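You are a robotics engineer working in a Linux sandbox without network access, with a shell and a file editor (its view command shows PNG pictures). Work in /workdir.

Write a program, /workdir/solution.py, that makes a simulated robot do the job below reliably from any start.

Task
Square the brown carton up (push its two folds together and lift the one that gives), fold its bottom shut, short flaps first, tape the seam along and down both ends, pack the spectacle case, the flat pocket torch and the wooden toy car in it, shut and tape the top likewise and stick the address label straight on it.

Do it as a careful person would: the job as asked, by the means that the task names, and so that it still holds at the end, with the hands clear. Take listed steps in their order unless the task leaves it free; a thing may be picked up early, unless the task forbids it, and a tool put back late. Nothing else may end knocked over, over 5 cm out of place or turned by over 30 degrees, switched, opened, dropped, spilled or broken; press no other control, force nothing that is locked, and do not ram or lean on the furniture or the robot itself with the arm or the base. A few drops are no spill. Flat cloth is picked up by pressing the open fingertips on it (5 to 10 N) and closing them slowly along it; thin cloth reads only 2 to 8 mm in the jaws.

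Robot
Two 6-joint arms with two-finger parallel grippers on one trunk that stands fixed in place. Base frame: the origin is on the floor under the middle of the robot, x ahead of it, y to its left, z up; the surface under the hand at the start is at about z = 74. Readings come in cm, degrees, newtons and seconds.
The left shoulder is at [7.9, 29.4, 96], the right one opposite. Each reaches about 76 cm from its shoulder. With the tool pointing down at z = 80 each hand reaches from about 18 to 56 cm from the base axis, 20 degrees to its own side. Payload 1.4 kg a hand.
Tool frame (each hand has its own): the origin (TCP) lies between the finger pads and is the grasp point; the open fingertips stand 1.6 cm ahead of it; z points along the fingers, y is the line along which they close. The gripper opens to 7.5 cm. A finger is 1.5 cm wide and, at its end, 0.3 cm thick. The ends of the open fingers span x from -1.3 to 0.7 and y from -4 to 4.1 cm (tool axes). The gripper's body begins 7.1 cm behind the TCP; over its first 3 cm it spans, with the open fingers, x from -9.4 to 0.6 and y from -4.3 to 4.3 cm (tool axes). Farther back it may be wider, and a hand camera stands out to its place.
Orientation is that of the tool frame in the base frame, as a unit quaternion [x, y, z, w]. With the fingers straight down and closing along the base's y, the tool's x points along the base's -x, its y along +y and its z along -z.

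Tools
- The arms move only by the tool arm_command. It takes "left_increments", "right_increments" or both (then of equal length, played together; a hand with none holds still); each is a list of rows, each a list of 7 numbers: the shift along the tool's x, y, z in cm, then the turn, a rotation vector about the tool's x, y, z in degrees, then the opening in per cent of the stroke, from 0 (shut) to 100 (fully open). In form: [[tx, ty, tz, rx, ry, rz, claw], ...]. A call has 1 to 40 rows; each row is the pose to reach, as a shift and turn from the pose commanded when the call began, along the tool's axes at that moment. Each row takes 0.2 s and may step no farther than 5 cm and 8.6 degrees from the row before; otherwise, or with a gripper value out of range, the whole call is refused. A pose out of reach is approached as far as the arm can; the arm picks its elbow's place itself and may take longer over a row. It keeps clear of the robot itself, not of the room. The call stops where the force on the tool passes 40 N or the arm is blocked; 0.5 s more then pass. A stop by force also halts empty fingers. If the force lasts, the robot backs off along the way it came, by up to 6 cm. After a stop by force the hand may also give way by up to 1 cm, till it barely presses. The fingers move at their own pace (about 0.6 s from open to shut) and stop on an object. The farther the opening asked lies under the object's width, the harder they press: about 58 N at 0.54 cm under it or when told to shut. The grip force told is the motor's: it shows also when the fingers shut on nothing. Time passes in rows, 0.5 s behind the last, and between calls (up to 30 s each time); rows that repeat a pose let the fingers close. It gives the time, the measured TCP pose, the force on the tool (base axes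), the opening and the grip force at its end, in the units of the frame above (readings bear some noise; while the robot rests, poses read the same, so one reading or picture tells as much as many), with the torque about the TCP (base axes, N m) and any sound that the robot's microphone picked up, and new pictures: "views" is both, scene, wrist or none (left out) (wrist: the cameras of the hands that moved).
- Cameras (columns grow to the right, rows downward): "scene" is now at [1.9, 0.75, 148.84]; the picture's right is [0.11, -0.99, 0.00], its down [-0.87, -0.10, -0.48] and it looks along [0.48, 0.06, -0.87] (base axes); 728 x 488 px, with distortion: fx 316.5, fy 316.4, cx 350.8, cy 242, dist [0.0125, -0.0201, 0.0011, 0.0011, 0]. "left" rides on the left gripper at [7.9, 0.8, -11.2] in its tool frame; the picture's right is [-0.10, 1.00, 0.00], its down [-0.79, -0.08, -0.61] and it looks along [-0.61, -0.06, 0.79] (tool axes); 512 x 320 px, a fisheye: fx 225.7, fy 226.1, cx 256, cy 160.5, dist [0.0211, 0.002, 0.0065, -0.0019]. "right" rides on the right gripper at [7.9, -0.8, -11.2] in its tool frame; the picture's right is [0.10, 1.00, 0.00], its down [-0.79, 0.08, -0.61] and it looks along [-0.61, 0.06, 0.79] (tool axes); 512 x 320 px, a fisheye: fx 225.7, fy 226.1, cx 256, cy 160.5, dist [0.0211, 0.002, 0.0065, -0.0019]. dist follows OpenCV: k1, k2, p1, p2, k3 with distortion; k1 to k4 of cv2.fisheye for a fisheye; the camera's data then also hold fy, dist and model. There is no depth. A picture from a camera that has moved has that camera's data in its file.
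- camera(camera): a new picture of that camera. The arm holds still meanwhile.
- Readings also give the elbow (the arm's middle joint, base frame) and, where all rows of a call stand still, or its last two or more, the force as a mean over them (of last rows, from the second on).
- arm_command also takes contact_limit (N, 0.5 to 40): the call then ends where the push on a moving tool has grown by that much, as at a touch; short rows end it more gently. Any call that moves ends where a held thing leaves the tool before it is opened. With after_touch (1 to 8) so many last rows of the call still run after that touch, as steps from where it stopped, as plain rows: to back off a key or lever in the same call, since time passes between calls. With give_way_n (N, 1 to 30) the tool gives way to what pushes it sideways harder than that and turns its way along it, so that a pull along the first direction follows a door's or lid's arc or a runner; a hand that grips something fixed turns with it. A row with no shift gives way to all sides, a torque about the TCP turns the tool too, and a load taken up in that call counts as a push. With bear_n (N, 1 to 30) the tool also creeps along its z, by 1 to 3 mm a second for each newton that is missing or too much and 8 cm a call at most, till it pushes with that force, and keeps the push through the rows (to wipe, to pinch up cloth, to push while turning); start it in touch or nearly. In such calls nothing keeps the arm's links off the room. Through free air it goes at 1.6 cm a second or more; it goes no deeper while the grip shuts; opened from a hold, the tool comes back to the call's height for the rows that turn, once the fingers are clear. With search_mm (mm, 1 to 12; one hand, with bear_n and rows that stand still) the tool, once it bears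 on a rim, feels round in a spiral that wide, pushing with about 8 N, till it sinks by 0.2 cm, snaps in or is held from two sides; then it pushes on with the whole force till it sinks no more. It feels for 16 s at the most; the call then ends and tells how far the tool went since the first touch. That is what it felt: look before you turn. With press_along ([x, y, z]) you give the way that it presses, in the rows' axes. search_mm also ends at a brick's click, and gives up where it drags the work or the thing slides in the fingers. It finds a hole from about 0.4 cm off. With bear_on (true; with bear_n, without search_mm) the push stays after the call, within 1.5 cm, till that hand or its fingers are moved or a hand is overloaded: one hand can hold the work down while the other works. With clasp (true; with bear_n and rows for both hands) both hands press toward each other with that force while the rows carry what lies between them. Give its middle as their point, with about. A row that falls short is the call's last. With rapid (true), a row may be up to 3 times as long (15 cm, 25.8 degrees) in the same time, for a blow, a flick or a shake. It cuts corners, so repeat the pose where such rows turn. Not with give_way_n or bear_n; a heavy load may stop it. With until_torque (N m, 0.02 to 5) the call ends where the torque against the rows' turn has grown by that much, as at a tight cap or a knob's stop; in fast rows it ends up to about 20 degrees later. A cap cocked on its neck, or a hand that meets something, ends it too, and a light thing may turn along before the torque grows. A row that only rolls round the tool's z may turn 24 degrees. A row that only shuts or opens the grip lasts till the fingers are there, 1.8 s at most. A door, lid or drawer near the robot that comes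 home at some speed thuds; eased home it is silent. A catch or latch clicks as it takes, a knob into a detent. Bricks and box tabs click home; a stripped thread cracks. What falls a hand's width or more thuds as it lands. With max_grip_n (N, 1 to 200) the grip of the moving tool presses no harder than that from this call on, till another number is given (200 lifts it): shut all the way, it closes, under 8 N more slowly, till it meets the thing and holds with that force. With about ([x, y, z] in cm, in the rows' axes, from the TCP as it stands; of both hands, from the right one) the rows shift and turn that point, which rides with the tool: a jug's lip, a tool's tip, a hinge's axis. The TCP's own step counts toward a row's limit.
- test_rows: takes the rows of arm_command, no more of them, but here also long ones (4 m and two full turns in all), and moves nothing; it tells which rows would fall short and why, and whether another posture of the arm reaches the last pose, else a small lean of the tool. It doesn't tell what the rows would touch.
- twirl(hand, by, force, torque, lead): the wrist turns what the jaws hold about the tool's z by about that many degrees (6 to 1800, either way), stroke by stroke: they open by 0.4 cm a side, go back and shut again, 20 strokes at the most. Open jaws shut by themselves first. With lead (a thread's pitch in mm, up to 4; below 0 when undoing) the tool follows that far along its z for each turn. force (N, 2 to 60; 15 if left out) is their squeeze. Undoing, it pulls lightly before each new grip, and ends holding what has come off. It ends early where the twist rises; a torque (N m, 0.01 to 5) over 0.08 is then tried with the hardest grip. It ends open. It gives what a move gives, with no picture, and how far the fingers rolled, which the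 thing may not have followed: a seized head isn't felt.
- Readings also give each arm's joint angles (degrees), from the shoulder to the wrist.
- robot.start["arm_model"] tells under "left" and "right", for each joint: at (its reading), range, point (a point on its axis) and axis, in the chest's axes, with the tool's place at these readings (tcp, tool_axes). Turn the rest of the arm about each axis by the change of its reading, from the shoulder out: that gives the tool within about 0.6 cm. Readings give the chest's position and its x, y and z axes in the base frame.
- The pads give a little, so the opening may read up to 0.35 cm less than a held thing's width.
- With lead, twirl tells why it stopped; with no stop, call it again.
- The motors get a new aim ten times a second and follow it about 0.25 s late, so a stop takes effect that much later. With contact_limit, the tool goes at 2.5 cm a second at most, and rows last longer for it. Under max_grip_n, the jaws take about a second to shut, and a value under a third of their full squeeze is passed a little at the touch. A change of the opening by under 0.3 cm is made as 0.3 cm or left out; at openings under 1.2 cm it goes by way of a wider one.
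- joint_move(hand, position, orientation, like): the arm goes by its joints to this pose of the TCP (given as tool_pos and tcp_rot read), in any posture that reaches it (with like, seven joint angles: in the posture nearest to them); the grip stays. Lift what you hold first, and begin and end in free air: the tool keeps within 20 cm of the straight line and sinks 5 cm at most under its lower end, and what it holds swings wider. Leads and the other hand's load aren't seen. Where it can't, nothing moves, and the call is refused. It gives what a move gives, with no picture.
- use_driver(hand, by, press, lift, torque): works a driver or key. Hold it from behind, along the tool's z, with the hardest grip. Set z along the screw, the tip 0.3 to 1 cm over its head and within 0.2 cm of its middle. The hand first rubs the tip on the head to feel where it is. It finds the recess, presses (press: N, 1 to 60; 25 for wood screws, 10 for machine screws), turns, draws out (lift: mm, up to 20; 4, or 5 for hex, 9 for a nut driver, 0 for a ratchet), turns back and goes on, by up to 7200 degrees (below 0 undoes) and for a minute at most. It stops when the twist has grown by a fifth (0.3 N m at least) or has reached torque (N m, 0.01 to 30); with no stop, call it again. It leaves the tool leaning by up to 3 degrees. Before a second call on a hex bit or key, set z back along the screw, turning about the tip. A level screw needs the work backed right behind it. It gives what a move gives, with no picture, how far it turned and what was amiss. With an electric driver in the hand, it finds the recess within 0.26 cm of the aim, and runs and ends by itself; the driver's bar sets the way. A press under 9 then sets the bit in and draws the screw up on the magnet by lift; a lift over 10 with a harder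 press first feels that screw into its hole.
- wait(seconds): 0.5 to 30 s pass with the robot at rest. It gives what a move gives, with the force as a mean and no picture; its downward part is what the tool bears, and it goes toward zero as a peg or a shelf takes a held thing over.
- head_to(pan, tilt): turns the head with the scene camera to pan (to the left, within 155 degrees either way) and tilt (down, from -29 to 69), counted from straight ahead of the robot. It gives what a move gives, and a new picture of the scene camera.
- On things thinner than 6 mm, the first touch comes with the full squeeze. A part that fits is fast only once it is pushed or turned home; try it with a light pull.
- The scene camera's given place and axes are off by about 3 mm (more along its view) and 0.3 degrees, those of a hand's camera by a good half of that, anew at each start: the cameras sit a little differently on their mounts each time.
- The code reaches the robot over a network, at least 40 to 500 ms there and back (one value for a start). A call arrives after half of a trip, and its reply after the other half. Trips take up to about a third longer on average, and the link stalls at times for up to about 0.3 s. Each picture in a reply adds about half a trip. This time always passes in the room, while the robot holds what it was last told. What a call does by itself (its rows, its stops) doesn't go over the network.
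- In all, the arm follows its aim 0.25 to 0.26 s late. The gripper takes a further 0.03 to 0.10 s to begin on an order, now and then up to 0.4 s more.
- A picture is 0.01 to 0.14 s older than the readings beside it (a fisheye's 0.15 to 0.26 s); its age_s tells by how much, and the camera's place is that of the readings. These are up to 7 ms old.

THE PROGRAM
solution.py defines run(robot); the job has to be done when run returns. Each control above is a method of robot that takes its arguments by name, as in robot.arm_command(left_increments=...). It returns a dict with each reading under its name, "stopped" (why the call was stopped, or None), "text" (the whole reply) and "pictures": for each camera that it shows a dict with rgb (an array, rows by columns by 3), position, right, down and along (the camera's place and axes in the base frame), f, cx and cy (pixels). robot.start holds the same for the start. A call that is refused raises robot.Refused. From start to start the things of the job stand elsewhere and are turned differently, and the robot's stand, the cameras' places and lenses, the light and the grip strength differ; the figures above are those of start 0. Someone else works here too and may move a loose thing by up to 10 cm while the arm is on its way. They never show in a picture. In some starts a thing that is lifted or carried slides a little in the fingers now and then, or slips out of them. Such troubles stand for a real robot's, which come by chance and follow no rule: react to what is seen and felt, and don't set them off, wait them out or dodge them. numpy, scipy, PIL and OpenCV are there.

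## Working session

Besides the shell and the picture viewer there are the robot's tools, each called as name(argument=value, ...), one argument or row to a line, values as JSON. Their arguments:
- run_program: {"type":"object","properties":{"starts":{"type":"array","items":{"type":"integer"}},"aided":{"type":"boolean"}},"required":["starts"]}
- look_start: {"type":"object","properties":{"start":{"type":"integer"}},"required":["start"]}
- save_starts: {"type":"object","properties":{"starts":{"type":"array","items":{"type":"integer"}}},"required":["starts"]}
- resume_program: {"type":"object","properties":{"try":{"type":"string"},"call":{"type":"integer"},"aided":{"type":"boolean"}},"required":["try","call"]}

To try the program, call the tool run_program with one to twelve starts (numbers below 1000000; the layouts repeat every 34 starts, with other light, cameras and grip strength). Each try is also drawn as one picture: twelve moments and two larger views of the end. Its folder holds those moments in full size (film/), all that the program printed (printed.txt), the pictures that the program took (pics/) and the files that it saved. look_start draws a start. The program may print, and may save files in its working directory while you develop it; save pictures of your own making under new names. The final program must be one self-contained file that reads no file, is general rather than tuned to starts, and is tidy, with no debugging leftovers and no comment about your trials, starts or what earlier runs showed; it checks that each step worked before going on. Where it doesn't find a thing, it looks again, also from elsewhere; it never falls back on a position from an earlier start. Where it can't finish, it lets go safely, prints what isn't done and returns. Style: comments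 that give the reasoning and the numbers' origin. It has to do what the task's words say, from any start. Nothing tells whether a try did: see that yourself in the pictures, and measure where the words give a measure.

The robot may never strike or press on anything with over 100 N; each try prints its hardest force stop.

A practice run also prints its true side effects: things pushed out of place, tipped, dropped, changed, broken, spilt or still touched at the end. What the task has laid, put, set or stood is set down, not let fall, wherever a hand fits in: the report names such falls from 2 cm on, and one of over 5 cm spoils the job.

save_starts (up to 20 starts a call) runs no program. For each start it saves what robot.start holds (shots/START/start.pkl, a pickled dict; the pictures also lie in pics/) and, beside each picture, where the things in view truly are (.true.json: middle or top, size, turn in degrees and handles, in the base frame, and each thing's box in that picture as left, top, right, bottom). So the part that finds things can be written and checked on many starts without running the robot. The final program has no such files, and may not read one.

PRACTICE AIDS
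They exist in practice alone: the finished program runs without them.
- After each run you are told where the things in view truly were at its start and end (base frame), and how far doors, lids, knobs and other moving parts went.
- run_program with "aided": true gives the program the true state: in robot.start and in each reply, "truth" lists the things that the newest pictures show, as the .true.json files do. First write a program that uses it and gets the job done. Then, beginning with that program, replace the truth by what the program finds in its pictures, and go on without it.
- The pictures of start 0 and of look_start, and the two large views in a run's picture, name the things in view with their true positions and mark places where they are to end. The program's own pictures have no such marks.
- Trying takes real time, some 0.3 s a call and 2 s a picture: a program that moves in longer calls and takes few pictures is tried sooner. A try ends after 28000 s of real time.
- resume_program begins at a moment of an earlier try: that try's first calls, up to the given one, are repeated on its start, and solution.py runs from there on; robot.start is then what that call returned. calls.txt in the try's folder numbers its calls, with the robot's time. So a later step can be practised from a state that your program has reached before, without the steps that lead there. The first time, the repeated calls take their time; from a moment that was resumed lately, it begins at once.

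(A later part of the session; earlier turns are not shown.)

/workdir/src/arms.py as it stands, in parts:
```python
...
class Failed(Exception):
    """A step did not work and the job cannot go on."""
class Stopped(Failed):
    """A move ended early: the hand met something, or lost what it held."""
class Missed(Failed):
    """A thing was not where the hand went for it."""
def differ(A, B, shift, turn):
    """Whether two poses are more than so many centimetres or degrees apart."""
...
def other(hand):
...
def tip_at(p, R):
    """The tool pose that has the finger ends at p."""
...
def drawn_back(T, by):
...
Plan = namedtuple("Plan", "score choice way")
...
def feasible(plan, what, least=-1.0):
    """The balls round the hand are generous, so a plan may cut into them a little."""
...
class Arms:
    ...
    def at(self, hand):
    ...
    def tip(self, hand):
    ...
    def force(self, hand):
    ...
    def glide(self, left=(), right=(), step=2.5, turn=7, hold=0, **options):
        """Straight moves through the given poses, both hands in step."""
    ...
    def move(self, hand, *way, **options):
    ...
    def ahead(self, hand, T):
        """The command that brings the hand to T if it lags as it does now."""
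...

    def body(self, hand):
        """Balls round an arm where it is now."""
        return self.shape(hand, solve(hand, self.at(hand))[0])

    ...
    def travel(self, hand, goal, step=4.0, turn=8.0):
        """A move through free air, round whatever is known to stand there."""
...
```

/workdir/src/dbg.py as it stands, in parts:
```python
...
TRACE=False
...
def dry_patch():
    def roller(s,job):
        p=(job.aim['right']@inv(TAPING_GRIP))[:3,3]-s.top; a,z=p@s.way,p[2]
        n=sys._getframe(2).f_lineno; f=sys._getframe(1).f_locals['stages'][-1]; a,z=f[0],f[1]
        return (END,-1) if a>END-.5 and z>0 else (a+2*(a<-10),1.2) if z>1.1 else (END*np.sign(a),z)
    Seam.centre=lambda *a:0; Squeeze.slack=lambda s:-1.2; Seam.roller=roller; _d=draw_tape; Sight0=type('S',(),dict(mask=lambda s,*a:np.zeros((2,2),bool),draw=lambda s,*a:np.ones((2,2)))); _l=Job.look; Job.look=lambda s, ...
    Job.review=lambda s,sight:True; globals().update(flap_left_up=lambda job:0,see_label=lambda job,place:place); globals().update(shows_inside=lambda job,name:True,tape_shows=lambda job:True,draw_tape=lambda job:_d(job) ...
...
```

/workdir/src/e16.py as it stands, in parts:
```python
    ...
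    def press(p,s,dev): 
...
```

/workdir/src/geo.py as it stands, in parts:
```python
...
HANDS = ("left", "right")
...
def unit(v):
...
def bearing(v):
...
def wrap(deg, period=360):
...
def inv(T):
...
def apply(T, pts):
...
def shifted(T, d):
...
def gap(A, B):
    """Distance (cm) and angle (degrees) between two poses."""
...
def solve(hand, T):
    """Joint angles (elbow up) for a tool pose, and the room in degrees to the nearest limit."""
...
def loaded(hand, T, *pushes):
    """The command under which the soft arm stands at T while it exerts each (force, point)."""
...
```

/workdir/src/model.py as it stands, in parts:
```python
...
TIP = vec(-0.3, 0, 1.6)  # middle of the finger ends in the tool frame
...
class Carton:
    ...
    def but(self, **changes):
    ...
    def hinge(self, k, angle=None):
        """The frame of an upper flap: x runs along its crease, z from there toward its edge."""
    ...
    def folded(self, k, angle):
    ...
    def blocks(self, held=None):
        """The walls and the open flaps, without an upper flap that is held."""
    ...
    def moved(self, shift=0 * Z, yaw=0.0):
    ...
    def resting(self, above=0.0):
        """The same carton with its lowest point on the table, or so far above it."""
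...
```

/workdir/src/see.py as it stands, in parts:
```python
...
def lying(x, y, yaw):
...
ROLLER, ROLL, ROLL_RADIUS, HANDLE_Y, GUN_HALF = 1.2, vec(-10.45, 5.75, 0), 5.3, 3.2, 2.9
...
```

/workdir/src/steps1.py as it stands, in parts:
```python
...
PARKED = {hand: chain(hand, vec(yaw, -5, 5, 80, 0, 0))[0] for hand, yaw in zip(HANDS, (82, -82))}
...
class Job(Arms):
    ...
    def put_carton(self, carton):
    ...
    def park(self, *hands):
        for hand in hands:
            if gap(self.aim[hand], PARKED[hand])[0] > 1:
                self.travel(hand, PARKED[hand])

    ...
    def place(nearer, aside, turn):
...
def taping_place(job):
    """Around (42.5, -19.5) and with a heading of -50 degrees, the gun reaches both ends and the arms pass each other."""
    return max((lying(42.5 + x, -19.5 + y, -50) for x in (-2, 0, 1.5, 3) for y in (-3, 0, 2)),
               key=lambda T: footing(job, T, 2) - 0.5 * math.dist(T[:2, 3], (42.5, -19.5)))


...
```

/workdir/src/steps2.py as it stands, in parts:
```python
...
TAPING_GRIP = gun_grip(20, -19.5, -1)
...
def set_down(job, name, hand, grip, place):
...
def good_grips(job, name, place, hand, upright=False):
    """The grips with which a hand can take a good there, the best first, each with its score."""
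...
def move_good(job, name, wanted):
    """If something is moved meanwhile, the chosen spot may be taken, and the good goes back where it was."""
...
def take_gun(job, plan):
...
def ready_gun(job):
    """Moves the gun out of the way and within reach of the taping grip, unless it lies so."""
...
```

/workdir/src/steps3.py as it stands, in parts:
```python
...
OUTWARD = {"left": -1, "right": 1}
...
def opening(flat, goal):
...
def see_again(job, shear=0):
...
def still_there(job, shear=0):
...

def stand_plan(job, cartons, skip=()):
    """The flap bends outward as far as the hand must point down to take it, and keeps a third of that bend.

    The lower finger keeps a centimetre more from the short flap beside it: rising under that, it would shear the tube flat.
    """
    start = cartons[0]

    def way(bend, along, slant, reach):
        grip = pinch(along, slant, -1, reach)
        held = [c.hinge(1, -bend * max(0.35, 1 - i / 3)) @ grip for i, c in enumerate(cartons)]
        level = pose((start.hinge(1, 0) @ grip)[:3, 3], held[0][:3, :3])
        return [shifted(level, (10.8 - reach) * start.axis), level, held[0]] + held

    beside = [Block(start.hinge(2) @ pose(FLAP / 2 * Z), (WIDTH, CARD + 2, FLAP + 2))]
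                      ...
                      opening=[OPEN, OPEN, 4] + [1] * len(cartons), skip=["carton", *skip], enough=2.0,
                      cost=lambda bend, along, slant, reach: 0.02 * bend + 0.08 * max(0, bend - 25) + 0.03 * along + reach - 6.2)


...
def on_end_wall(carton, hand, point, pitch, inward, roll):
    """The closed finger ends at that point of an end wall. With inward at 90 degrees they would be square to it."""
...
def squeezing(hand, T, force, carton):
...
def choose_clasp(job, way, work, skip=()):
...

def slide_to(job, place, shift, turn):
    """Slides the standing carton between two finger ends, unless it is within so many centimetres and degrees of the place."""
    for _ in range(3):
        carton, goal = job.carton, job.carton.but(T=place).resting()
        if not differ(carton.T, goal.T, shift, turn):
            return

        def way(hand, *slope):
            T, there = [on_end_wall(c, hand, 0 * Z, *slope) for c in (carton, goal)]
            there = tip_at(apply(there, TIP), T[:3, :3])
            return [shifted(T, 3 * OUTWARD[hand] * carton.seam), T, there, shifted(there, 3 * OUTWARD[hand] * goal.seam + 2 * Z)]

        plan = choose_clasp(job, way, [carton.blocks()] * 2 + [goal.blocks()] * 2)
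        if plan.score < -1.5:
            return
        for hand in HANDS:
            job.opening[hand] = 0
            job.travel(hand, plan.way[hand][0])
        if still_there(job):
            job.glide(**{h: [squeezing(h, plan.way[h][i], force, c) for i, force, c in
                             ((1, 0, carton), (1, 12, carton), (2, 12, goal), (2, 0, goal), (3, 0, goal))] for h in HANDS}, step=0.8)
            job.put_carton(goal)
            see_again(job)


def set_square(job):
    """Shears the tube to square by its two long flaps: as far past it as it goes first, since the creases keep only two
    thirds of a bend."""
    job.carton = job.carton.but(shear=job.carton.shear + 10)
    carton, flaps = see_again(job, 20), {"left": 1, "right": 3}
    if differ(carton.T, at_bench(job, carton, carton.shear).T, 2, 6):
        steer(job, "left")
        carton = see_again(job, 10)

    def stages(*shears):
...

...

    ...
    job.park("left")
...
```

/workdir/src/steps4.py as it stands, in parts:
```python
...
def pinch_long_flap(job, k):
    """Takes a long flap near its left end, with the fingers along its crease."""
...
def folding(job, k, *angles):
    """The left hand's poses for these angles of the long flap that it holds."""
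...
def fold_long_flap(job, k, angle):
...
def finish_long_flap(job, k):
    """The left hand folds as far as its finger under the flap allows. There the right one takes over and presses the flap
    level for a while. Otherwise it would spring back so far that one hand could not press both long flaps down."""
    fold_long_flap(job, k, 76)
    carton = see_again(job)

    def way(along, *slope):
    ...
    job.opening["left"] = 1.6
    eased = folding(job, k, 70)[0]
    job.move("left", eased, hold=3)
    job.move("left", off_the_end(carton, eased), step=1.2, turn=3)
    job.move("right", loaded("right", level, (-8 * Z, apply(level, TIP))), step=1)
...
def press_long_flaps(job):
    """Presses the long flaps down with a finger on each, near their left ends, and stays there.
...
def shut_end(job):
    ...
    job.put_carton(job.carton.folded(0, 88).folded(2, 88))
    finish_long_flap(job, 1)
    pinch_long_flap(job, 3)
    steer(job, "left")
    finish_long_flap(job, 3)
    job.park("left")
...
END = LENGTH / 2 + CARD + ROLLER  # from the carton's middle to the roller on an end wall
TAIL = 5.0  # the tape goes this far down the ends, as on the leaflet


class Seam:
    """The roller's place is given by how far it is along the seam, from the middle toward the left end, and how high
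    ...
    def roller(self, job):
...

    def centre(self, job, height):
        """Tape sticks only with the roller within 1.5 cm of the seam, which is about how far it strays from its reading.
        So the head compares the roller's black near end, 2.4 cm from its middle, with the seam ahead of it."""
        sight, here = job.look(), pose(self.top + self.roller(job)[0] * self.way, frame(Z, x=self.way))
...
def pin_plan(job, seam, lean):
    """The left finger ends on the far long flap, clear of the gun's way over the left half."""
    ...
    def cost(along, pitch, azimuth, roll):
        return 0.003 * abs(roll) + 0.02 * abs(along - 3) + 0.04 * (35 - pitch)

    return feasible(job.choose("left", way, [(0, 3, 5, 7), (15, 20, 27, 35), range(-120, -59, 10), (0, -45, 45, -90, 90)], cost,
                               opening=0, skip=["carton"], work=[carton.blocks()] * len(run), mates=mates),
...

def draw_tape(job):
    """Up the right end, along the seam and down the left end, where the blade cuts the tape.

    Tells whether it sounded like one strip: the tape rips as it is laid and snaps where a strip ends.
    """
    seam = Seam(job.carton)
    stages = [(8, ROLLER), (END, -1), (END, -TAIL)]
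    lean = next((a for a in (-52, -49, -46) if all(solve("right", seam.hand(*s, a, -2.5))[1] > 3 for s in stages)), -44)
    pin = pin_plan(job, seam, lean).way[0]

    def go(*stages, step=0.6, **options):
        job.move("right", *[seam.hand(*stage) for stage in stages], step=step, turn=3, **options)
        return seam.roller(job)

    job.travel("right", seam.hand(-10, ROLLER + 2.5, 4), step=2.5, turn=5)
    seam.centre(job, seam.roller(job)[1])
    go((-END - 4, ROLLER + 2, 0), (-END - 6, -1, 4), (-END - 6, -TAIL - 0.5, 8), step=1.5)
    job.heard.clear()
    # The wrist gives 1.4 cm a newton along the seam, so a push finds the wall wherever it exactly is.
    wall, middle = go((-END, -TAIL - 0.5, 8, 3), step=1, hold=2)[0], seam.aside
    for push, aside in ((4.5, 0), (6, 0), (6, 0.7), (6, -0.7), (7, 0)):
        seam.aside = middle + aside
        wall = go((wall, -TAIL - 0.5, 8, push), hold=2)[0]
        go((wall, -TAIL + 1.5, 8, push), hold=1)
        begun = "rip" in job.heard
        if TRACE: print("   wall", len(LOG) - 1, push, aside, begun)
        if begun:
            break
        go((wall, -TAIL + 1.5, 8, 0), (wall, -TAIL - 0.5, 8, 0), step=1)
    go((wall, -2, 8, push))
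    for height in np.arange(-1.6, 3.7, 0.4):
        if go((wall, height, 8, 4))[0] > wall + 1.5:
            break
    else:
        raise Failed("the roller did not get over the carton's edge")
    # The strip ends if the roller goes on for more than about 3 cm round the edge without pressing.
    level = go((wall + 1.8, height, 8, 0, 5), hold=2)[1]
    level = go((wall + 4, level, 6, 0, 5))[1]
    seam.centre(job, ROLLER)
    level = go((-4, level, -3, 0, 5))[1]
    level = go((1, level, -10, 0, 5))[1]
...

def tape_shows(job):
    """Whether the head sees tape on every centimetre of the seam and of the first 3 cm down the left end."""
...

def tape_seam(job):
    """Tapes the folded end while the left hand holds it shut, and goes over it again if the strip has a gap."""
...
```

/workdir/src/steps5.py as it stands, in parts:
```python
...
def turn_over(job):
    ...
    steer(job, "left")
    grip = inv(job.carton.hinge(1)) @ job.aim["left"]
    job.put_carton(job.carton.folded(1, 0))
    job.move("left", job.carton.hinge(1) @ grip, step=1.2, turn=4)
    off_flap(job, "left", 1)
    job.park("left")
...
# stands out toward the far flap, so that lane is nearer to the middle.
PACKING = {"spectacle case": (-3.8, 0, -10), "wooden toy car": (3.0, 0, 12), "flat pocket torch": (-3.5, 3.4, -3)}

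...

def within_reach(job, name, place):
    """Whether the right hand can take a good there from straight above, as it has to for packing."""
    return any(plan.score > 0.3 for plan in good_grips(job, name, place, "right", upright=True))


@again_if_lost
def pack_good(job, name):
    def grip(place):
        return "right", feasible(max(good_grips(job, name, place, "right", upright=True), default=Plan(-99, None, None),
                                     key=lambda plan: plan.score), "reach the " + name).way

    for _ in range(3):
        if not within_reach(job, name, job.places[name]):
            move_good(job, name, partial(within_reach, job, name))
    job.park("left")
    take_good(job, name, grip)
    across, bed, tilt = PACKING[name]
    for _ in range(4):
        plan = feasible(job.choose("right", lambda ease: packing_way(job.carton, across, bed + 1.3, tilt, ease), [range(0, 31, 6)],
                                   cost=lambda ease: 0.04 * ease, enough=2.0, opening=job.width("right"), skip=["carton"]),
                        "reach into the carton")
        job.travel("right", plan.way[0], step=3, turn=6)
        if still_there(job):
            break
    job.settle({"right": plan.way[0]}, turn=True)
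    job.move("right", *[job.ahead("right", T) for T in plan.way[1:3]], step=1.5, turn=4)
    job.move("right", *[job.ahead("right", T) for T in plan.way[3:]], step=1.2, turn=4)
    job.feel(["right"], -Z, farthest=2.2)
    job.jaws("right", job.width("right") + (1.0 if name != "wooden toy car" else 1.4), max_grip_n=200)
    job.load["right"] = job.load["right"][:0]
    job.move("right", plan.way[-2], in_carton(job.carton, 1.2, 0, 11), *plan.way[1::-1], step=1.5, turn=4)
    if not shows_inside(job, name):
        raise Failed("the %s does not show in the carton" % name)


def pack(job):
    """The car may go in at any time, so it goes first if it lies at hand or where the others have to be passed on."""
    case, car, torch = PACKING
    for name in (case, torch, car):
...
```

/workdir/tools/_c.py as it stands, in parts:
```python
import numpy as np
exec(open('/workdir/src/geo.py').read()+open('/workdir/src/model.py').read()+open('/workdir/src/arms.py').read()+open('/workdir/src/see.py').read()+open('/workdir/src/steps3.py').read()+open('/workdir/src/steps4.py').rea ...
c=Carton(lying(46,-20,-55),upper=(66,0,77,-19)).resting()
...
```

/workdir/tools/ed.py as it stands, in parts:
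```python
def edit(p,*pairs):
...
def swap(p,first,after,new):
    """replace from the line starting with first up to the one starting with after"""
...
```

```bash
cd /workdir && cat > /tmp/e.py <<'E'
exec(open('/workdir/tools/ed.py').read())
edit('arms.py','''    def body(self, hand):''','''    def press(self, hand, T, force):
        """Pushes with the finger ends at T, and puts the push right by its reading. Along the fingers the hand is so stiff
        that an error of a few millimetres would drive them into the card."""
        goal, free, push = self.ahead(hand, T), self.force(hand), 0.6 * force
        for _ in range(3):
            self.move(hand, loaded(hand, goal, (push, apply(T, TIP))), step=1, hold=2)
            if (self.tip(hand) - apply(T, TIP)) @ unit(force) > 1.5:
                raise Stopped("there is nothing to press on")
            push = push + 0.8 * (force + self.force(hand) - free)

    def body(self, hand):''')
edit('steps1.py','''            if gap(self.aim[hand], PARKED[hand])[0] > 1:
''','''            if differ(self.aim[hand], self.at(hand), 2, 8):
                # The hand still bears on something.
                self.move(hand, shifted(self.at(hand), 5 * Z))
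            if gap(self.aim[hand], PARKED[hand])[0] > 1:
''',
'''    """Around (42.5, -19.5) and with a heading of -50 degrees, the gun reaches both ends and the arms pass each other."""
    return max((lying(42.5 + x, -19.5 + y, -50)''','''    """Around (42.5, -19.5) and with a heading of -48 degrees, the gun reaches both ends and the arms pass each other."""
    return max((lying(42.5 + x, -19.5 + y, -48)''')
swap('steps3.py','def slide_to(','def set_square(','''def slide_to(job, place, shift, turn):
    """Slides the standing carton between two finger ends, unless it is within so many centimetres and degrees of the place.

    The carton lines up with where the finger ends truly are, so a further try aims off by as much as the last one missed.
    """
    goal = aim = job.carton.but(T=place).resting()
    for _ in range(3):
        carton = job.carton
        if not differ(carton.T, goal.T, shift, turn):
            return

        def way(hand, *slope):
            T, there = [on_end_wall(c, hand, 0 * Z, *slope) for c in (carton, aim)]
            there = tip_at(apply(there, TIP), T[:3, :3])
            return [shifted(T, 3 * OUTWARD[hand] * carton.seam), T, there, shifted(there, 3 * OUTWARD[hand] * aim.seam + 2 * Z)]

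        plan = choose_clasp(job, way, [carton.blocks()] * 2 + [aim.blocks()] * 2)
        if plan.score < -1.5:
            return
        for hand in HANDS:
            job.opening[hand] = 0
            job.travel(hand, plan.way[hand][0])
        if still_there(job):
            job.glide(**{h: [squeezing(h, plan.way[h][i], force, c) for i, force, c in
                             ((1, 0, carton), (1, 12, carton), (2, 12, aim), (2, 0, aim), (3, 0, aim))] for h in HANDS}, step=0.8)
            job.put_carton(goal)
            seen = see_again(job)
            aim = aim.moved(np.clip(goal.middle - seen.middle, -2, 2), np.clip(wrap(bearing(goal.seam) - bearing(seen.seam)), -8, 8))


''')
edit('steps4.py','''    fold_long_flap(job, k, 76)
    carton = see_again(job)
''','''    eased, folded = folding(job, k, 70, 76)
    fold_long_flap(job, k, 76)
    # A stiff crease holds the hand back by 10 degrees, and from so steep a flap the right hand would push the carton away.
    job.move("left", job.ahead("left", folded), step=1, hold=1)
    carton = see_again(job)
''','''    eased = folding(job, k, 70)[0]
    job.move("left", eased, hold=3)
''','''    job.glide([eased], [shifted(job.aim["right"], -0.3 * Z)], hold=3)
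''','''    finish_long_flap(job, 1)
    pinch_long_flap(job, 3)''','''    finish_long_flap(job, 1)
    slide_to(job, job.bench, 3.5, 10)
    job.park("right")
    pinch_long_flap(job, 3)''',
'''TAIL = 5.0  # the tape goes this far down the ends, as on the leaflet''','''TAIL = 4.8  # the tape goes about so far down the ends on the leaflet''',
'''0.02 * abs(along - 3) + 0.04 * (35 - pitch)''','''0.05 * abs(along - 3) + 0.06 * (42 - pitch)''','(15, 20, 27, 35)','(20, 27, 35, 42)',
'''    def centre(self, job, height):
        """Tape sticks only with the roller within 1.5 cm of the seam, which is about how far it strays from its reading.
        So the head compares the roller's black near end, 2.4 cm from its middle, with the seam ahead of it."""''',
'''    def centre(self, job, height):
        """Tape sticks only with the roller within 1.5 cm of the seam, which is about how far it strays from its reading.
        So the head compares the roller's black near end, 2.4 cm from its middle, with the seam ahead of it."""''')
swap('steps4.py','def draw_tape(','def tape_shows(','''def draw_tape(job):
    """Up the right end, along the seam and down the left end, where the blade cuts the tape.

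    The head cannot see the right end. This tells whether it sounded right there: tape rips where a strip begins and as it
    is laid, and it snaps where a strip ends.
    """
    seam = Seam(job.carton)
    stages = [(8, ROLLER), (END, -1), (END, -TAIL)]
    lean = next((a for a in (-52, -49, -46) if all(solve("right", seam.hand(*s, a, -2.5))[1] > 3 for s in stages)), -44)
    pin = pin_plan(job, seam, lean).way[0]

    def go(*stages, step=0.6, **options):
        job.move("right", *[seam.hand(*stage) for stage in stages], step=step, turn=3, **options)
        return seam.roller(job)

    job.travel("right", seam.hand(-10, ROLLER + 2.5, 4), step=2.5, turn=5)
    seam.centre(job, seam.roller(job)[1])
    seam.aside = middle = seam.aside - WALL_SWERVE
    go((-END - 4, ROLLER + 2, 0), (-END - 6, -1, 4), (-END - 6, -TAIL, 8), step=1.5)
    since = len(job.heard)
    # The wrist gives 1.4 cm a newton along the seam, so a push finds the wall wherever it exactly is.
    wall = go((-END, -TAIL, 8, 3), step=1, hold=2)[0]
    for push, aside in ((4.5, 0), (6, 0), (6, -0.8), (6, 0.8), (7, 0)):
        seam.aside = middle + aside
        wall = go((wall, -TAIL, 8, push), hold=2)[0]
        go((wall, -TAIL + 1.8, 8, push), hold=1)
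        whole = "rip" in job.heard[since:]
        if TRACE: print("   wall", len(LOG) - 1, push, aside, whole)
        if whole:
            break
        go((wall, -TAIL + 1.8, 8, 0), (wall, -TAIL, 8, 0), step=1)
    since = len(job.heard)
    go((wall, -2, 8, push))
    for height in np.arange(-1.6, 4.5, 0.4):
        if go((wall, height, 8, 4))[0] > wall + 1.5:
            break
    else:
        raise Stopped("the roller does not get over the carton's edge")
    # The strip ends if the roller goes on for more than about 3 cm round the edge without pressing.
    level = go((wall + 1.8, height, 8, 0, 5), hold=2)[1]
    level = go((wall + 4, level, 6, 0, 5))[1]
    seam.centre(job, ROLLER)
    level = go((-4, level, -3, 0, 5))[1]
    whole = whole and "snap" not in job.heard[since:]
    level = go((1, level, -10, 0, 5))[1]
    # Half the seam holds the flaps, so the left hand can make way.
    job.move("left", shifted(job.at("left"), 2 * Z + 2 * seam.way), shifted(job.at("left"), 5 * Z + 6 * seam.way))
    job.opening["left"] = 0
    job.travel("left", shifted(pin, 3 * Z))
    job.press("left", pin, -15 * Z)
    seam.centre(job, ROLLER)
    seam.aside -= 0.4
    # The roller is up to 2 cm from where it reads, and that changes with the lean. So the gun takes the lean for
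    # the end wall while it still feels the top.
    end = END + np.clip(wall + END, -1.5, 1.5)
    for along, tilt in ((4, -24), (6, -38), (7.5, lean)):
        level = go((end - END + along, level, tilt, 0, 5))[1]
    under = level - ROLLER
    for along in np.arange(end - 3, END + 5, 0.8):
        end, height = go((along, level, lean, 0, 5.5), step=0.4)
        if height < level - 1:
            break
    else:
        raise Stopped("the roller does not get to the carton's edge")
    seam.aside = middle = seam.aside - WALL_SWERVE
    end = go((end, under - 1, lean), (end - 2.5, under - 1, lean, -3), hold=2)[0]
    for aside in (0, -0.9, 0.9):
        seam.aside = middle + aside
        go((end, under - 0.7, lean, -4.5), hold=2)
        since = len(job.heard)
        go((end, under - TAIL + 0.2, lean, -4))
        if TRACE: print("   end", len(LOG) - 1, aside, job.heard[since:])
        if "rip" in job.heard[since:] or aside > 0:
            break
        go((end, under - TAIL, lean), (end, under - 0.7, lean), step=1)
    since = len(job.heard)
    for tilt in range(lean + 8, lean + 27, 6):
        go((end, under - TAIL + 0.2, tilt, -3.5))
        if "snap" in job.heard[since:]:
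            break
    go((end + 6, under - TAIL, tilt), (end + 6, 6, tilt / 2), step=1.5)
    return whole


''')
edit('steps4.py','''class Seam:''','''WALL_SWERVE = 0.8  # on an end wall, the play in the wrist lets the roller go so much farther from the robot than on the top


class Seam:''','''on the leaflet


WALL_SWERVE''','''on the leaflet
WALL_SWERVE''')
s=open('/workdir/src/steps4.py').read(); s=s[:s.index('def tape_seam(')]+'''@again_if_lost
def tape_once(job, name):
    """If the roller goes astray, the gun has slid in the fingers, and the next try takes it afresh."""
    ready_gun(job)
    slide_to(job, taping_place(job), 2.2, 4)
    take_gun(job, lambda place: TAPING_GRIP)
    flaps, since = job.carton.upper, len(job.heard)
    try:
        press_long_flaps(job)
        whole = draw_tape(job)
    except Stopped as stop:
        if TRACE: print("   taping:", stop)
        if job.heard[since:].count("rip") < 5:
            job.put_carton(job.carton.but(upper=flaps))
        if "left the tool" in str(stop):
            raise
        whole = False
        job.move("right", shifted(job.at("right"), 10 * Z), step=1.5)
    job.move("left", shifted(drawn_back(job.at("left"), 1.5), 4 * Z), step=1.2)
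    set_down(job, name, "right", TAPING_GRIP, job.gun_spot)
    return whole


def tape_seam(job):
    """Tapes the folded end while the left hand holds it shut, and goes over it again if the strip has a gap."""
    for _ in range(4):
        whole = tape_once(job, "tape gun")
        job.park("left")
        see_again(job)
        if whole and tape_shows(job):
            return
    raise Failed("the tape does not cover the seam")
'''; open('/workdir/src/steps4.py','w').write(s)
edit('steps5.py','''    grip = inv(job.carton.hinge(1)) @ job.aim["left"]
    job.put_carton(job.carton.folded(1, 0))
    job.move("left", job.carton.hinge(1) @ grip, step=1.2, turn=4)
''','',
'''(-3.8, 0, -10), "wooden toy car": (3.0, 0, 12), "flat pocket torch": (-3.5, 3.4, -3)''','''(-3.6, 0, -5), "wooden toy car": (3.1, 0, 13), "flat pocket torch": (-3.4, 3.4, -2)''',
'''def within_reach(job, name, place):
    """Whether the right hand can take a good there from straight above, as it has to for packing."""
    return any(plan.score > 0.3 for plan in good_grips(job, name, place, "right", upright=True))


@again_if_lost
def pack_good(job, name):
    def grip(place):
        return "right", feasible(max(good_grips(job, name, place, "right", upright=True), default=Plan(-99, None, None),
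                                     key=lambda plan: plan.score), "reach the " + name).way

    for _ in range(3):
        if not within_reach(job, name, job.places[name]):
            move_good(job, name, partial(within_reach, job, name))
''','''def within_reach(job, name, place, spare=1.2):
    """Whether the right hand can take a good there from straight above, as it has to for packing."""
    return any(plan.score > spare for plan in good_grips(job, name, place, "right", upright=True))


@again_if_missed
@again_if_lost
def pack_good(job, name):
    def grip(place):
        if not within_reach(job, name, place, -1):
            raise Missed("cannot reach the " + name)
        return "right", good_grips(job, name, place, "right", upright=True)[0].way

    for _ in range(3):
        if not within_reach(job, name, job.places[name], 0.2):
            move_good(job, name, partial(within_reach, job, name))
''','''within_reach(job, name, job.places[name])
                    or''','''within_reach(job, name, job.places[name], 0.2)
                    or''')
edit('steps3.py','''def stand_plan(job, cartons, skip=()):
    """The flap bends outward as far as the hand must point down to take it, and keeps a third of that bend.
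''','''def stand_plan(job, cartons, skip=()):
    """The flap bends outward as far as the hand must point down to take it, and keeps a third of that bend. For packing,
    that is room for the wrist.
''','''cost=lambda bend, along, slant, reach: 0.02 * bend + 0.08 * max(0, bend - 25) + 0.03 * along + reach - 6.2)''',
'''cost=lambda bend, along, slant, reach: 0.02 * (bend if start.lower else 25 - min(bend, 25))
                      + 0.08 * max(0, bend - 25) + 0.03 * along + reach - 6.2)''')
E
./py /tmp/e.py && grep -n "heard" src/*.py | grep -v "^src/e\|dbg\|dev" | head -30; cat tools/dry.py; ./build e40; LIM=0.3 timeout 550 ./py tools/dry.py 0 1 3 17 20 22 7 10 2>&1 | tail -30
```

```text
src/arms.py:64:        self.robot, self.heard = robot, []
src/arms.py:76:        self.heard += reply.get("text", "").partition("heard:")[2].split("\n")[0].replace(",", " ").split()
src/steps4.py:303:    since = len(job.heard)
src/steps4.py:310:        whole = "rip" in job.heard[since:]
src/steps4.py:315:    since = len(job.heard)
src/steps4.py:327:    whole = whole and "snap" not in job.heard[since:]
src/steps4.py:353:        since = len(job.heard)
src/steps4.py:355:        if TRACE: print("   end", len(LOG) - 1, aside, job.heard[since:])
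src/steps4.py:356:        if "rip" in job.heard[since:] or aside > 0:
src/steps4.py:359:    since = len(job.heard)
src/steps4.py:362:        if "snap" in job.heard[since:]:
src/steps4.py:384:    flaps, since = job.carton.upper, len(job.heard)
src/steps4.py:390:        if job.heard[since:].count("rip") < 5:
# offline run of solution.py with a perfect robot and perception: ./py tools/dry.py [-v] layouts...
import sys,pickle,glob,os,copy,time,io,contextlib,numpy as np
from scipy.spatial.transform import Rotation as Rot
F=pickle.load(open('/workdir/view/found.pkl','rb')); src=open('/workdir/solution.py').read()
st0=pickle.load(open(glob.glob('/workdir/runs/040_start0/log.pkl')[0],'rb'))[0]
NAMES={'carton':'brown carton','tape gun':'blue tape gun','leaflet':'carton leaflet','label':'address label'}
def one(n):
    g={}; exec(src,g); g['DRY']=True; g['VERBOSE']='-vv' in sys.argv
    class R:
        class Refused(Exception): pass
        def __init__(s): s.s={k:v for k,v in st0.items() if k not in('pictures','truth')}; s.s['text']=''; s.s['stopped']=None; s.start=dict(s.s); s.calls=0
        def arm_command(s,**k):
            job=g['JOB'][0]; s.calls+=1
            for h in('left','right'):
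                rows=k.get(h+'_increments')
                if rows:
                    r=rows[-1]; T=job.aim[h]@g['pose'](r[:3],g['from_rotvec'](r[3:6])); m=len(rows); last=np.eye(4)
                    for row in rows:
                        M=g['pose'](row[:3],g['from_rotvec'](row[3:6])); d,a=g['gap'](last,M); last=M; assert d<=5 and a<=8.6,(d,a)
                    s.s[h+'_tool_pos']=list(T[:3,3]); s.s[h+'_tcp_rot']=list(Rot.from_matrix(T[:3,:3]).as_quat())
                    f=sys._getframe(); w=.3
                    while f:
                        if f.f_code.co_name=='take': w=sum(f.f_locals['widths'])/2
                        f=f.f_back
                    s.s[h+'_grip_width']=r[6]*.075 if r[6] else (s.s[h+'_grip_width'] if len(job.load[h]) else w)
            s.s['t']+=m*.2+.8; return dict(s.s)
        def __getattr__(s,n): return lambda **k:dict(s.s)
    J=g['Job']; slid=[]; _sl=g['slide_carton']
    g['slide_carton']=lambda job,goal:(_sl(job,goal),slid.append(goal))
    def look(s,*a,**k): s.outline=F[n]['outline']; s.robot.calls+=1
    def find(s,name,sight):
        if name not in s.places: s.put(name,slid[-1] if name=='carton' and slid else F[n][NAMES.get(name,name)])
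        return True
    def see_carton(s,guess,*a,**k):
        if k.get('shear')==23:
            if not opened: return None
            guess=g['on_its_side'](s.places['carton'],46)
        s.put_carton(guess); return guess
    opened=[]; _oc=g['open_carton']; g['open_carton']=lambda job,goal,*a:(opened.append((job.places['carton'],goal)),_oc(job,goal,*a))
    J.look,J.find,J.see_carton=look,find,see_carton
    if 'dry_patch' in g: g['dry_patch']()
    r=R(); out=io.StringIO(); t=time.time()
    with contextlib.redirect_stdout(out): g['run'](r)
    lines=out.getvalue().split('\n')
    if not any(a.startswith('-v') for a in sys.argv):
        lim=float(os.environ.get('LIM',0.3))
        lines=[l for l in lines if l.startswith(('FAILED','  !!')) or l.startswith('  plan') and float(l.split()[1])<lim]
    b=g['JOB'][0].bench
    return f"{n}: t{r.s['t']:.0f} calls {r.calls} cpu {time.time()-t:.0f} bench {b[0,3]:.0f} {b[1,3]:.0f} {g['bearing'](b[:3,0]):.0f} moves {out.getvalue().count('== moved')}"+''.join(f" slid {T[0,3]:.0f} {T[1,3]:.0f} {g['bearing'](T[:3,0]):.0f}" for T in slid)+''.join(' open %d %d %d'%(A[0,3],A[1,3],g['bearing'](A[:3,0]))+(' -> %d %d %d'%(B[0,3],B[1,3],g['bearing'](B[:3,0])) if g['differ'](A,B,.1,1) else '') for A,B in opened)+''.join('\n   '+l.strip()[:170] for l in lines if l.strip())
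os.chdir('/tmp')
ns=[int(a) for a in sys.argv[1:] if a[0]!='-'] or range(34)
from multiprocessing import Pool
import re,collections
agg=collections.OrderedDict(); heads=[]
with Pool(2) as p:
    for n,o in zip(ns,p.imap(one,ns)):
        if any(a.startswith('-v') for a in sys.argv): print(o,flush=True); continue
        L=o.split('\n'); heads.append(re.sub(r' calls \d+| bench| t\d+','',L[0]))
        for l in L[1:]:
            l=l.strip()
            if l.startswith('plan'): w=l.split(); key=' '.join(w[2:]).split(' (')[0]+' '+' '.join(re.findall(r'[lr] [a-zA-Z0-9/ =-]+@\d+',l.split(')')[-1])); key=re.sub(r'=-?\d+','',key); v=w[1]
            elif l.startswith('!!'): w=l.split(); key='margin '+w[3]+' '+w[-1]; v=w[4]
            else: key=l.split(" ['")[0][:90]+' '+l.split(" ['")[-1][-50:]; v=''
            agg.setdefault(key,[]).append(f'{n}:{v}' if v else str(n))
if '-h' in sys.argv: print(' | '.join(heads))
for k,v in agg.items(): print(k,'=>',' '.join(v[:8]),f'(+{len(v)-8})' if len(v)>8 else '')
FAILED Failed('the tape does not cover the seam') tape_seam:2268'] => 0 1 3 17 20 22 7 10 
reach the carton's folds l label@7 r own@5 => 22:-1.1 
stand the carton up l work6/ball23@10 => 22:-1.0 
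```

```bash
cd /workdir && sed -i 's/    Seam.centre=lambda \*a:0;/    Arms.press=lambda s,h,T,f:s.move(h,T); Seam.centre=lambda *a:0;/' src/dbg.py && ./build e40; LIM=0.3 timeout 570 ./py tools/dry.py 0 1 3 17 20 22 7 10 2 4 6 8 2>&1 | tail -30
```

```text
take a long flap l own@1 => 0:-0.2 1:-0.2 3:-0.2 17:-0.2 20:-0.2 7:-0.2 10:-0.2 2:-0.2 (+2)
reach the carton's folds l label@7 r own@5 => 22:-1.1 
stand the carton up l work6/ball23@10 => 22:-1.0 
clasp the carton l own@0 r work0/ball45@1 => 22:-0.5 
stand the carton up l own@0 => 22:0.2 
take a long flap l work3/ball8@3 => 22:-0.9 
move the spectacle case  => 4:0.0 
reach the carton's folds l label@7 r q3@6 => 6:-0.6 
stand the carton up l work12/ball29@1 => 6:0.2 
move the flat pocket torch  => 8:0.0 
hold the short flaps r q5@2 => 8:0.2 8:0.2 
move the wooden toy car  => 8:0.1 
```

run_program(
  starts=[0,3,17,20,1,22,7,10,2,4,6,8],
  aided=true,
)

```text
start 0: the program ran to its end; ended at 746 s after 380 calls; force stops 0; side effects: lost gun is still touched; picture: runs/078_start0/film.png
truly, at the start (base frame, cm): brown carton middle [37.0, -12.0, 74.2], turned -90.0 degrees; spectacle case middle [32.8, 26.2, 75.7], turned -44.0 degrees; brown carton inside top [32.5, -12.0, 82.3], turned -90.0 degrees; flat pocket torch middle [51.1, 25.9, 75.5], turned 157.0 degrees; wooden toy car middle [27.4, 6.9, 75.9], turned -165.0 degrees; address label middle [56.5, 13.0, 81.5], turned -90.0 degrees; brown carton left bottom flap middle [28.3, -9.0, 74.8], turned to 0.0 degrees (shut 90.0, open 0.0); brown carton front bottom flap middle [27.9, -12.0, 74.2], turned to 0.0 degrees (shut 90.0, open 0.0); brown carton left wall middle [37.0, -9.0, 74.8], turned to 2.0 degrees (shut 90.0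, open 0.0); brown carton back bottom flap middle [27.9, -28.0, 75.1], turned to 0.0 degrees (shut 90.0, open 0.0); label feeder middle [59.1, 13.0, 77.7], turned -90.0 degrees; brown carton left top flap middle [45.7, -9.0, 74.8], turned to 0.0 degrees (shut 90.0, open 0.0); brown carton back wall middle [37.0, -28.0, 75.1], turned to 178.0 degrees (shut 90.0, open 0.0); brown carton front top flap middle [46.1, -12.0, 74.2], turned to 0.0 degrees (shut 90.0, open 0.0); brown carton back top flap middle [46.1, -28.0, 75.1], turned to 0.0 degrees (shut 90.0, open 0.0)
truly, at the end (base frame, cm): brown carton middle [40.8, -26.8, 87.1], turned -36.0 degrees; spectacle case middle [32.8, 26.2, 75.7], turned -44.0 degrees; brown carton inside top [45.6, -20.2, 91.6], turned -36.0 degrees; wooden toy car middle [28.5, 15.6, 75.9], turned -155.0 degrees; blue tape gun middle [39.3, -62.5, 81.1], turned 2.0 degrees; brown carton left bottom flap middle [39.9, -16.2, 91.8], turned to 89.9 degrees (shut 90.0, open 0.0); brown carton front bottom flap middle [43.2, -23.5, 92.2], turned to 90.2 degrees (shut 90.0, open 0.0); brown carton back bottom flap middle [48.3, -17.0, 92.3], turned to 88.3 degrees (shut 90.0, open 0.0); brown carton left wall middle [36.7, -13.7, 87.1], turned to 88.8 degrees (shut 90.0, open 0.0); brown carton back wall middle [50.7, -13.8, 87.1], turned to 91.2 degrees (shut 90.0, open 0.0); brown carton left top flap middle [36.6, -13.7, 78.4], turned to -1.0 degrees (shut 90.0, open 0.0); brown carton front top flap middle [40.8, -26.8, 78.0], turned to -0.2 degrees (shut 90.0, open 0.0); brown carton back top flap middle [50.7, -13.8, 78.0], turned to 0.1 degrees (shut 90.0, open 0.0); brown carton right top flap middle [54.7, -26.8, 78.4], turned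 to 1.0 degrees (shut 90.0, open 0.0); carton leaflet middle [74.9, -26.0, 87.3], turned -90.0 degrees; label feeder middle [59.1, 13.0, 77.7], turned -90.0 degrees
truly, parts that move: brown carton left bottom flap turns from 90 (shut) to 0 (open) degrees: 0 at the start, -2.1 to 107.6 on the way, 89.9 at the end; brown carton front bottom flap turns from 90 (shut) to 0 (open) degrees: 0 at the start, -38.3 to 90.3 on the way, 90.2 at the end; brown carton left wall turns from 90 (shut) to 0 (open) degrees: 2 at the start, 2 to 132 on the way, 88.8 at the end; brown carton back bottom flap turns from 90 (shut) to 0 (open) degrees: 0 at the start, -11 to 90.3 on the way, 88.3 at the end; brown carton left top flap turns from 90 (shut) to 0 (open) degrees: 0 at the start, -1.1 to 0 on the way, -1 at the end; brown carton back wall turns from 90 (shut) to 0 (open) degrees: 178 at the start, 48 to 178 on the way, 91.2 at the end; brown carton front top flap turns from 90 (shut) to 0 (open) degrees: 0 at the start, -6.4 to 5.7 on the way, -0.2 at the end; brown carton back top flap turns from 90 (shut) to 0 (open) degrees: 0 at the start, -4 to 2.5 on the way, 0.1 at the end

start 3: the program ran to its end; ended at 659 s after 277 calls; force stops 0; side effects: none; picture: runs/078_start3/film.png
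truly, at the start (base frame, cm): brown carton middle [47.0, -17.0, 74.2], turned -90.0 degrees; spectacle case middle [41.6, 19.4, 75.7], turned -20.0 degrees; brown carton inside top [42.5, -17.0, 82.3], turned -90.0 degrees; flat pocket torch middle [54.1, 8.8, 75.5], turned -91.0 degrees; wooden toy car middle [31.1, 7.2, 75.9], turned 86.0 degrees; address label middle [66.5, 8.0, 81.5], turned -90.0 degrees; brown carton front bottom flap middle [37.9, -17.0, 74.2], turned to 0.0 degrees (shut 90.0, open 0.0); brown carton left bottom flap middle [38.3, -14.0, 74.8], turned to 0.0 degrees (shut 90.0, open 0.0); brown carton back bottom flap middle [37.9, -33.0, 75.1], turned to 0.0 degrees (shut 90.0, open 0.0); brown carton left wall middle [47.0, -14.0, 74.8], turned to 2.0 degrees (shut 90.0, open 0.0); brown carton back wall middle [47.0, -33.0, 75.1], turned to 178.0 degrees (shut 90.0, open 0.0); brown carton left top flap middle [55.7, -14.0, 74.8], turned to 0.0 degrees (shut 90.0, open 0.0); brown carton front top flap middle [56.1, -17.0, 74.2], turned to 0.0 degrees (shut 90.0, open 0.0); brown carton back top flap middle [56.1, -33.0, 75.1], turned to 0.0 degrees (shut 90.0, open 0.0)
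truly, at the end (base frame, cm): brown carton middle [46.4, -14.6, 87.1], turned -45.0 degrees; spectacle case middle [41.6, 19.4, 75.7], turned -20.0 degrees; brown carton inside top [52.1, -8.8, 91.6], turned -45.0 degrees; flat pocket torch middle [54.1, 8.8, 75.5], turned -91.0 degrees; wooden toy car middle [31.1, 7.2, 75.9], turned 86.0 degrees; address label middle [66.5, 8.0, 81.5], turned -90.0 degrees
truly, parts that move: brown carton front bottom flap turns from 90 (shut) to 0 (open) degrees: 0 at the start, -38.5 to 90.3 on the way, 90.2 at the end; brown carton left bottom flap turns from 90 (shut) to 0 (open) degrees: 0 at the start, 0 to 93.4 on the way, 89.9 at the end; brown carton back bottom flap turns from 90 (shut) to 0 (open) degrees: 0 at the start, -13.9 to 90.3 on the way, 90.2 at the end; brown carton left wall turns from 90 (shut) to 0 (open) degrees: 2 at the start, 2 to 130.7 on the way, 89.2 at the end; brown carton back wall turns from 90 (shut) to 0 (open) degrees: 178 at the start, 49.3 to 178 on the way, 90.8 at the end; brown carton left top flap turns from 90 (shut) to 0 (open) degrees: 0 at the start, -1 to 0 on the way, -0.9 at the end; brown carton front top flap turns from 90 (shut) to 0 (open) degrees: 0 at the start, -2.1 to 3.5 on the way, -0.5 at the end; brown carton back top flap turns from 90 (shut) to 0 (open) degrees: 0 at the start, -1 to 8.1 on the way, 1.1 at the end

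start 17: the program ran to its end; ended at 1362 s after 599 calls; force stops 0; side effects: none; picture: runs/078_start17/film.png
truly, at the start (base frame, cm): brown carton middle [38.9, -14.5, 74.2], turned -73.0 degrees; spectacle case middle [38.2, 25.8, 75.7], turned -132.0 degrees; brown carton inside top [34.6, -15.8, 82.3], turned -73.0 degrees; flat pocket torch middle [45.1, 8.0, 75.5], turned 57.0 degrees; wooden toy car middle [31.4, 5.1, 75.9], turned -76.0 degrees; address label middle [54.1, 25.2, 81.5], turned -127.0 degrees; brown carton left bottom flap middle [29.6, -14.2, 74.8], turned to 0.0 degrees (shut 90.0, open 0.0); brown carton front bottom flap middle [30.1, -17.2, 74.2], turned to 0.0 degrees (shut 90.0, open 0.0); brown carton left wall middle [38.0, -11.6, 74.8], turned to 2.0 degrees (shut 90.0, open 0.0); brown carton left top flap middle [46.4, -9.1, 74.8], turned to 0.0 degrees (shut 90.0, open 0.0); brown carton front top flap middle [47.6, -11.9, 74.2], turned to 0.0 degrees (shut 90.0, open 0.0); brown carton back bottom flap middle [34.7, -32.5, 75.1], turned to 0.0 degrees (shut 90.0, open 0.0); brown carton back wall middle [43.5, -29.8, 75.1], turned to 178.0 degrees (shut 90.0, open 0.0); brown carton back top flap middle [52.2, -27.2, 75.1], turned to 0.0 degrees (shut 90.0, open 0.0); label feeder middle [56.1, 23.6, 77.7], turned -127.0 degrees; blue tape gun middle [42.6, -52.7, 76.9], turned 10.0 degrees
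truly, at the end (base frame, cm): brown carton middle [53.0, -16.3, 79.2], turned -99.0 degrees; flat pocket torch middle [41.3, -14.6, 79.6], turned -108.0 degrees; wooden toy car middle [47.2, -16.3, 76.4], turned 81.0 degrees
truly, parts that move: brown carton left bottom flap turns from 90 (shut) to 0 (open) degrees: 0 at the start, 0 to 95.4 on the way, 89.7 at the end; brown carton front bottom flap turns from 90 (shut) to 0 (open) degrees: 0 at the start, -39 to 90.3 on the way, 90 at the end; brown carton left wall turns from 90 (shut) to 0 (open) degrees: 2 at the start, 2 to 131.9 on the way, 88.8 at the end; brown carton left top flap turns from 90 (shut) to 0 (open) degrees: 0 at the start, -0.9 to 92.1 on the way, 89.7 at the end; brown carton front top flap turns from 90 (shut) to 0 (open) degrees: 0 at the start, -13.2 to 90.3 on the way, 90 at the end; brown carton back bottom flap turns from 90 (shut) to 0 (open) degrees: 0 at the start, -14.2 to 90.3 on the way, 90 at the end; brown carton back wall turns from 90 (shut) to 0 (open) degrees: 178 at the start, 48.1 to 178 on the way, 91.2 at the end; brown carton back top flap turns from 90 (shut) to 0 (open) degrees: 0 at the start, -36 to 90.3 on the way, 90 at the end

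start 20: the program ran to its end; ended at 663 s after 291 calls; force stops 0; side effects: none; picture: runs/078_start20/film.png
truly, at the start (base frame, cm): brown carton middle [47.2, -10.7, 74.2], turned -68.0 degrees; spectacle case middle [44.3, 32.7, 75.7], turned 171.0 degrees; brown carton inside top [43.0, -12.4, 82.3], turned -68.0 degrees; flat pocket torch middle [54.4, 11.1, 75.5], turned 144.0 degrees; wooden toy car middle [40.5, 12.3, 75.9], turned 93.0 degrees; address label middle [67.2, 21.6, 81.5], turned -82.0 degrees; brown carton left bottom flap middle [37.9, -11.2, 74.8], turned to 0.0 degrees (shut 90.0, open 0.0); brown carton front bottom flap middle [38.7, -14.2, 74.2], turned to 0.0 degrees (shut 90.0, open 0.0); brown carton left wall middle [46.0, -7.9, 74.8], turned to 2.0 degrees (shut 90.0, open 0.0); brown carton back bottom flap middle [44.8, -28.9, 75.1], turned to 0.0 degrees (shut 90.0, open 0.0); brown carton left top flap middle [54.1, -4.6, 74.8], turned to 0.0 degrees (shut 90.0, open 0.0); brown carton front top flap middle [55.6, -7.2, 74.2], turned to 0.0 degrees (shut 90.0, open 0.0); brown carton back wall middle [53.3, -25.5, 75.1], turned to 178.0 degrees (shut 90.0, open 0.0); brown carton back top flap middle [61.7, -22.0, 75.1], turned to 0.0 degrees (shut 90.0, open 0.0)
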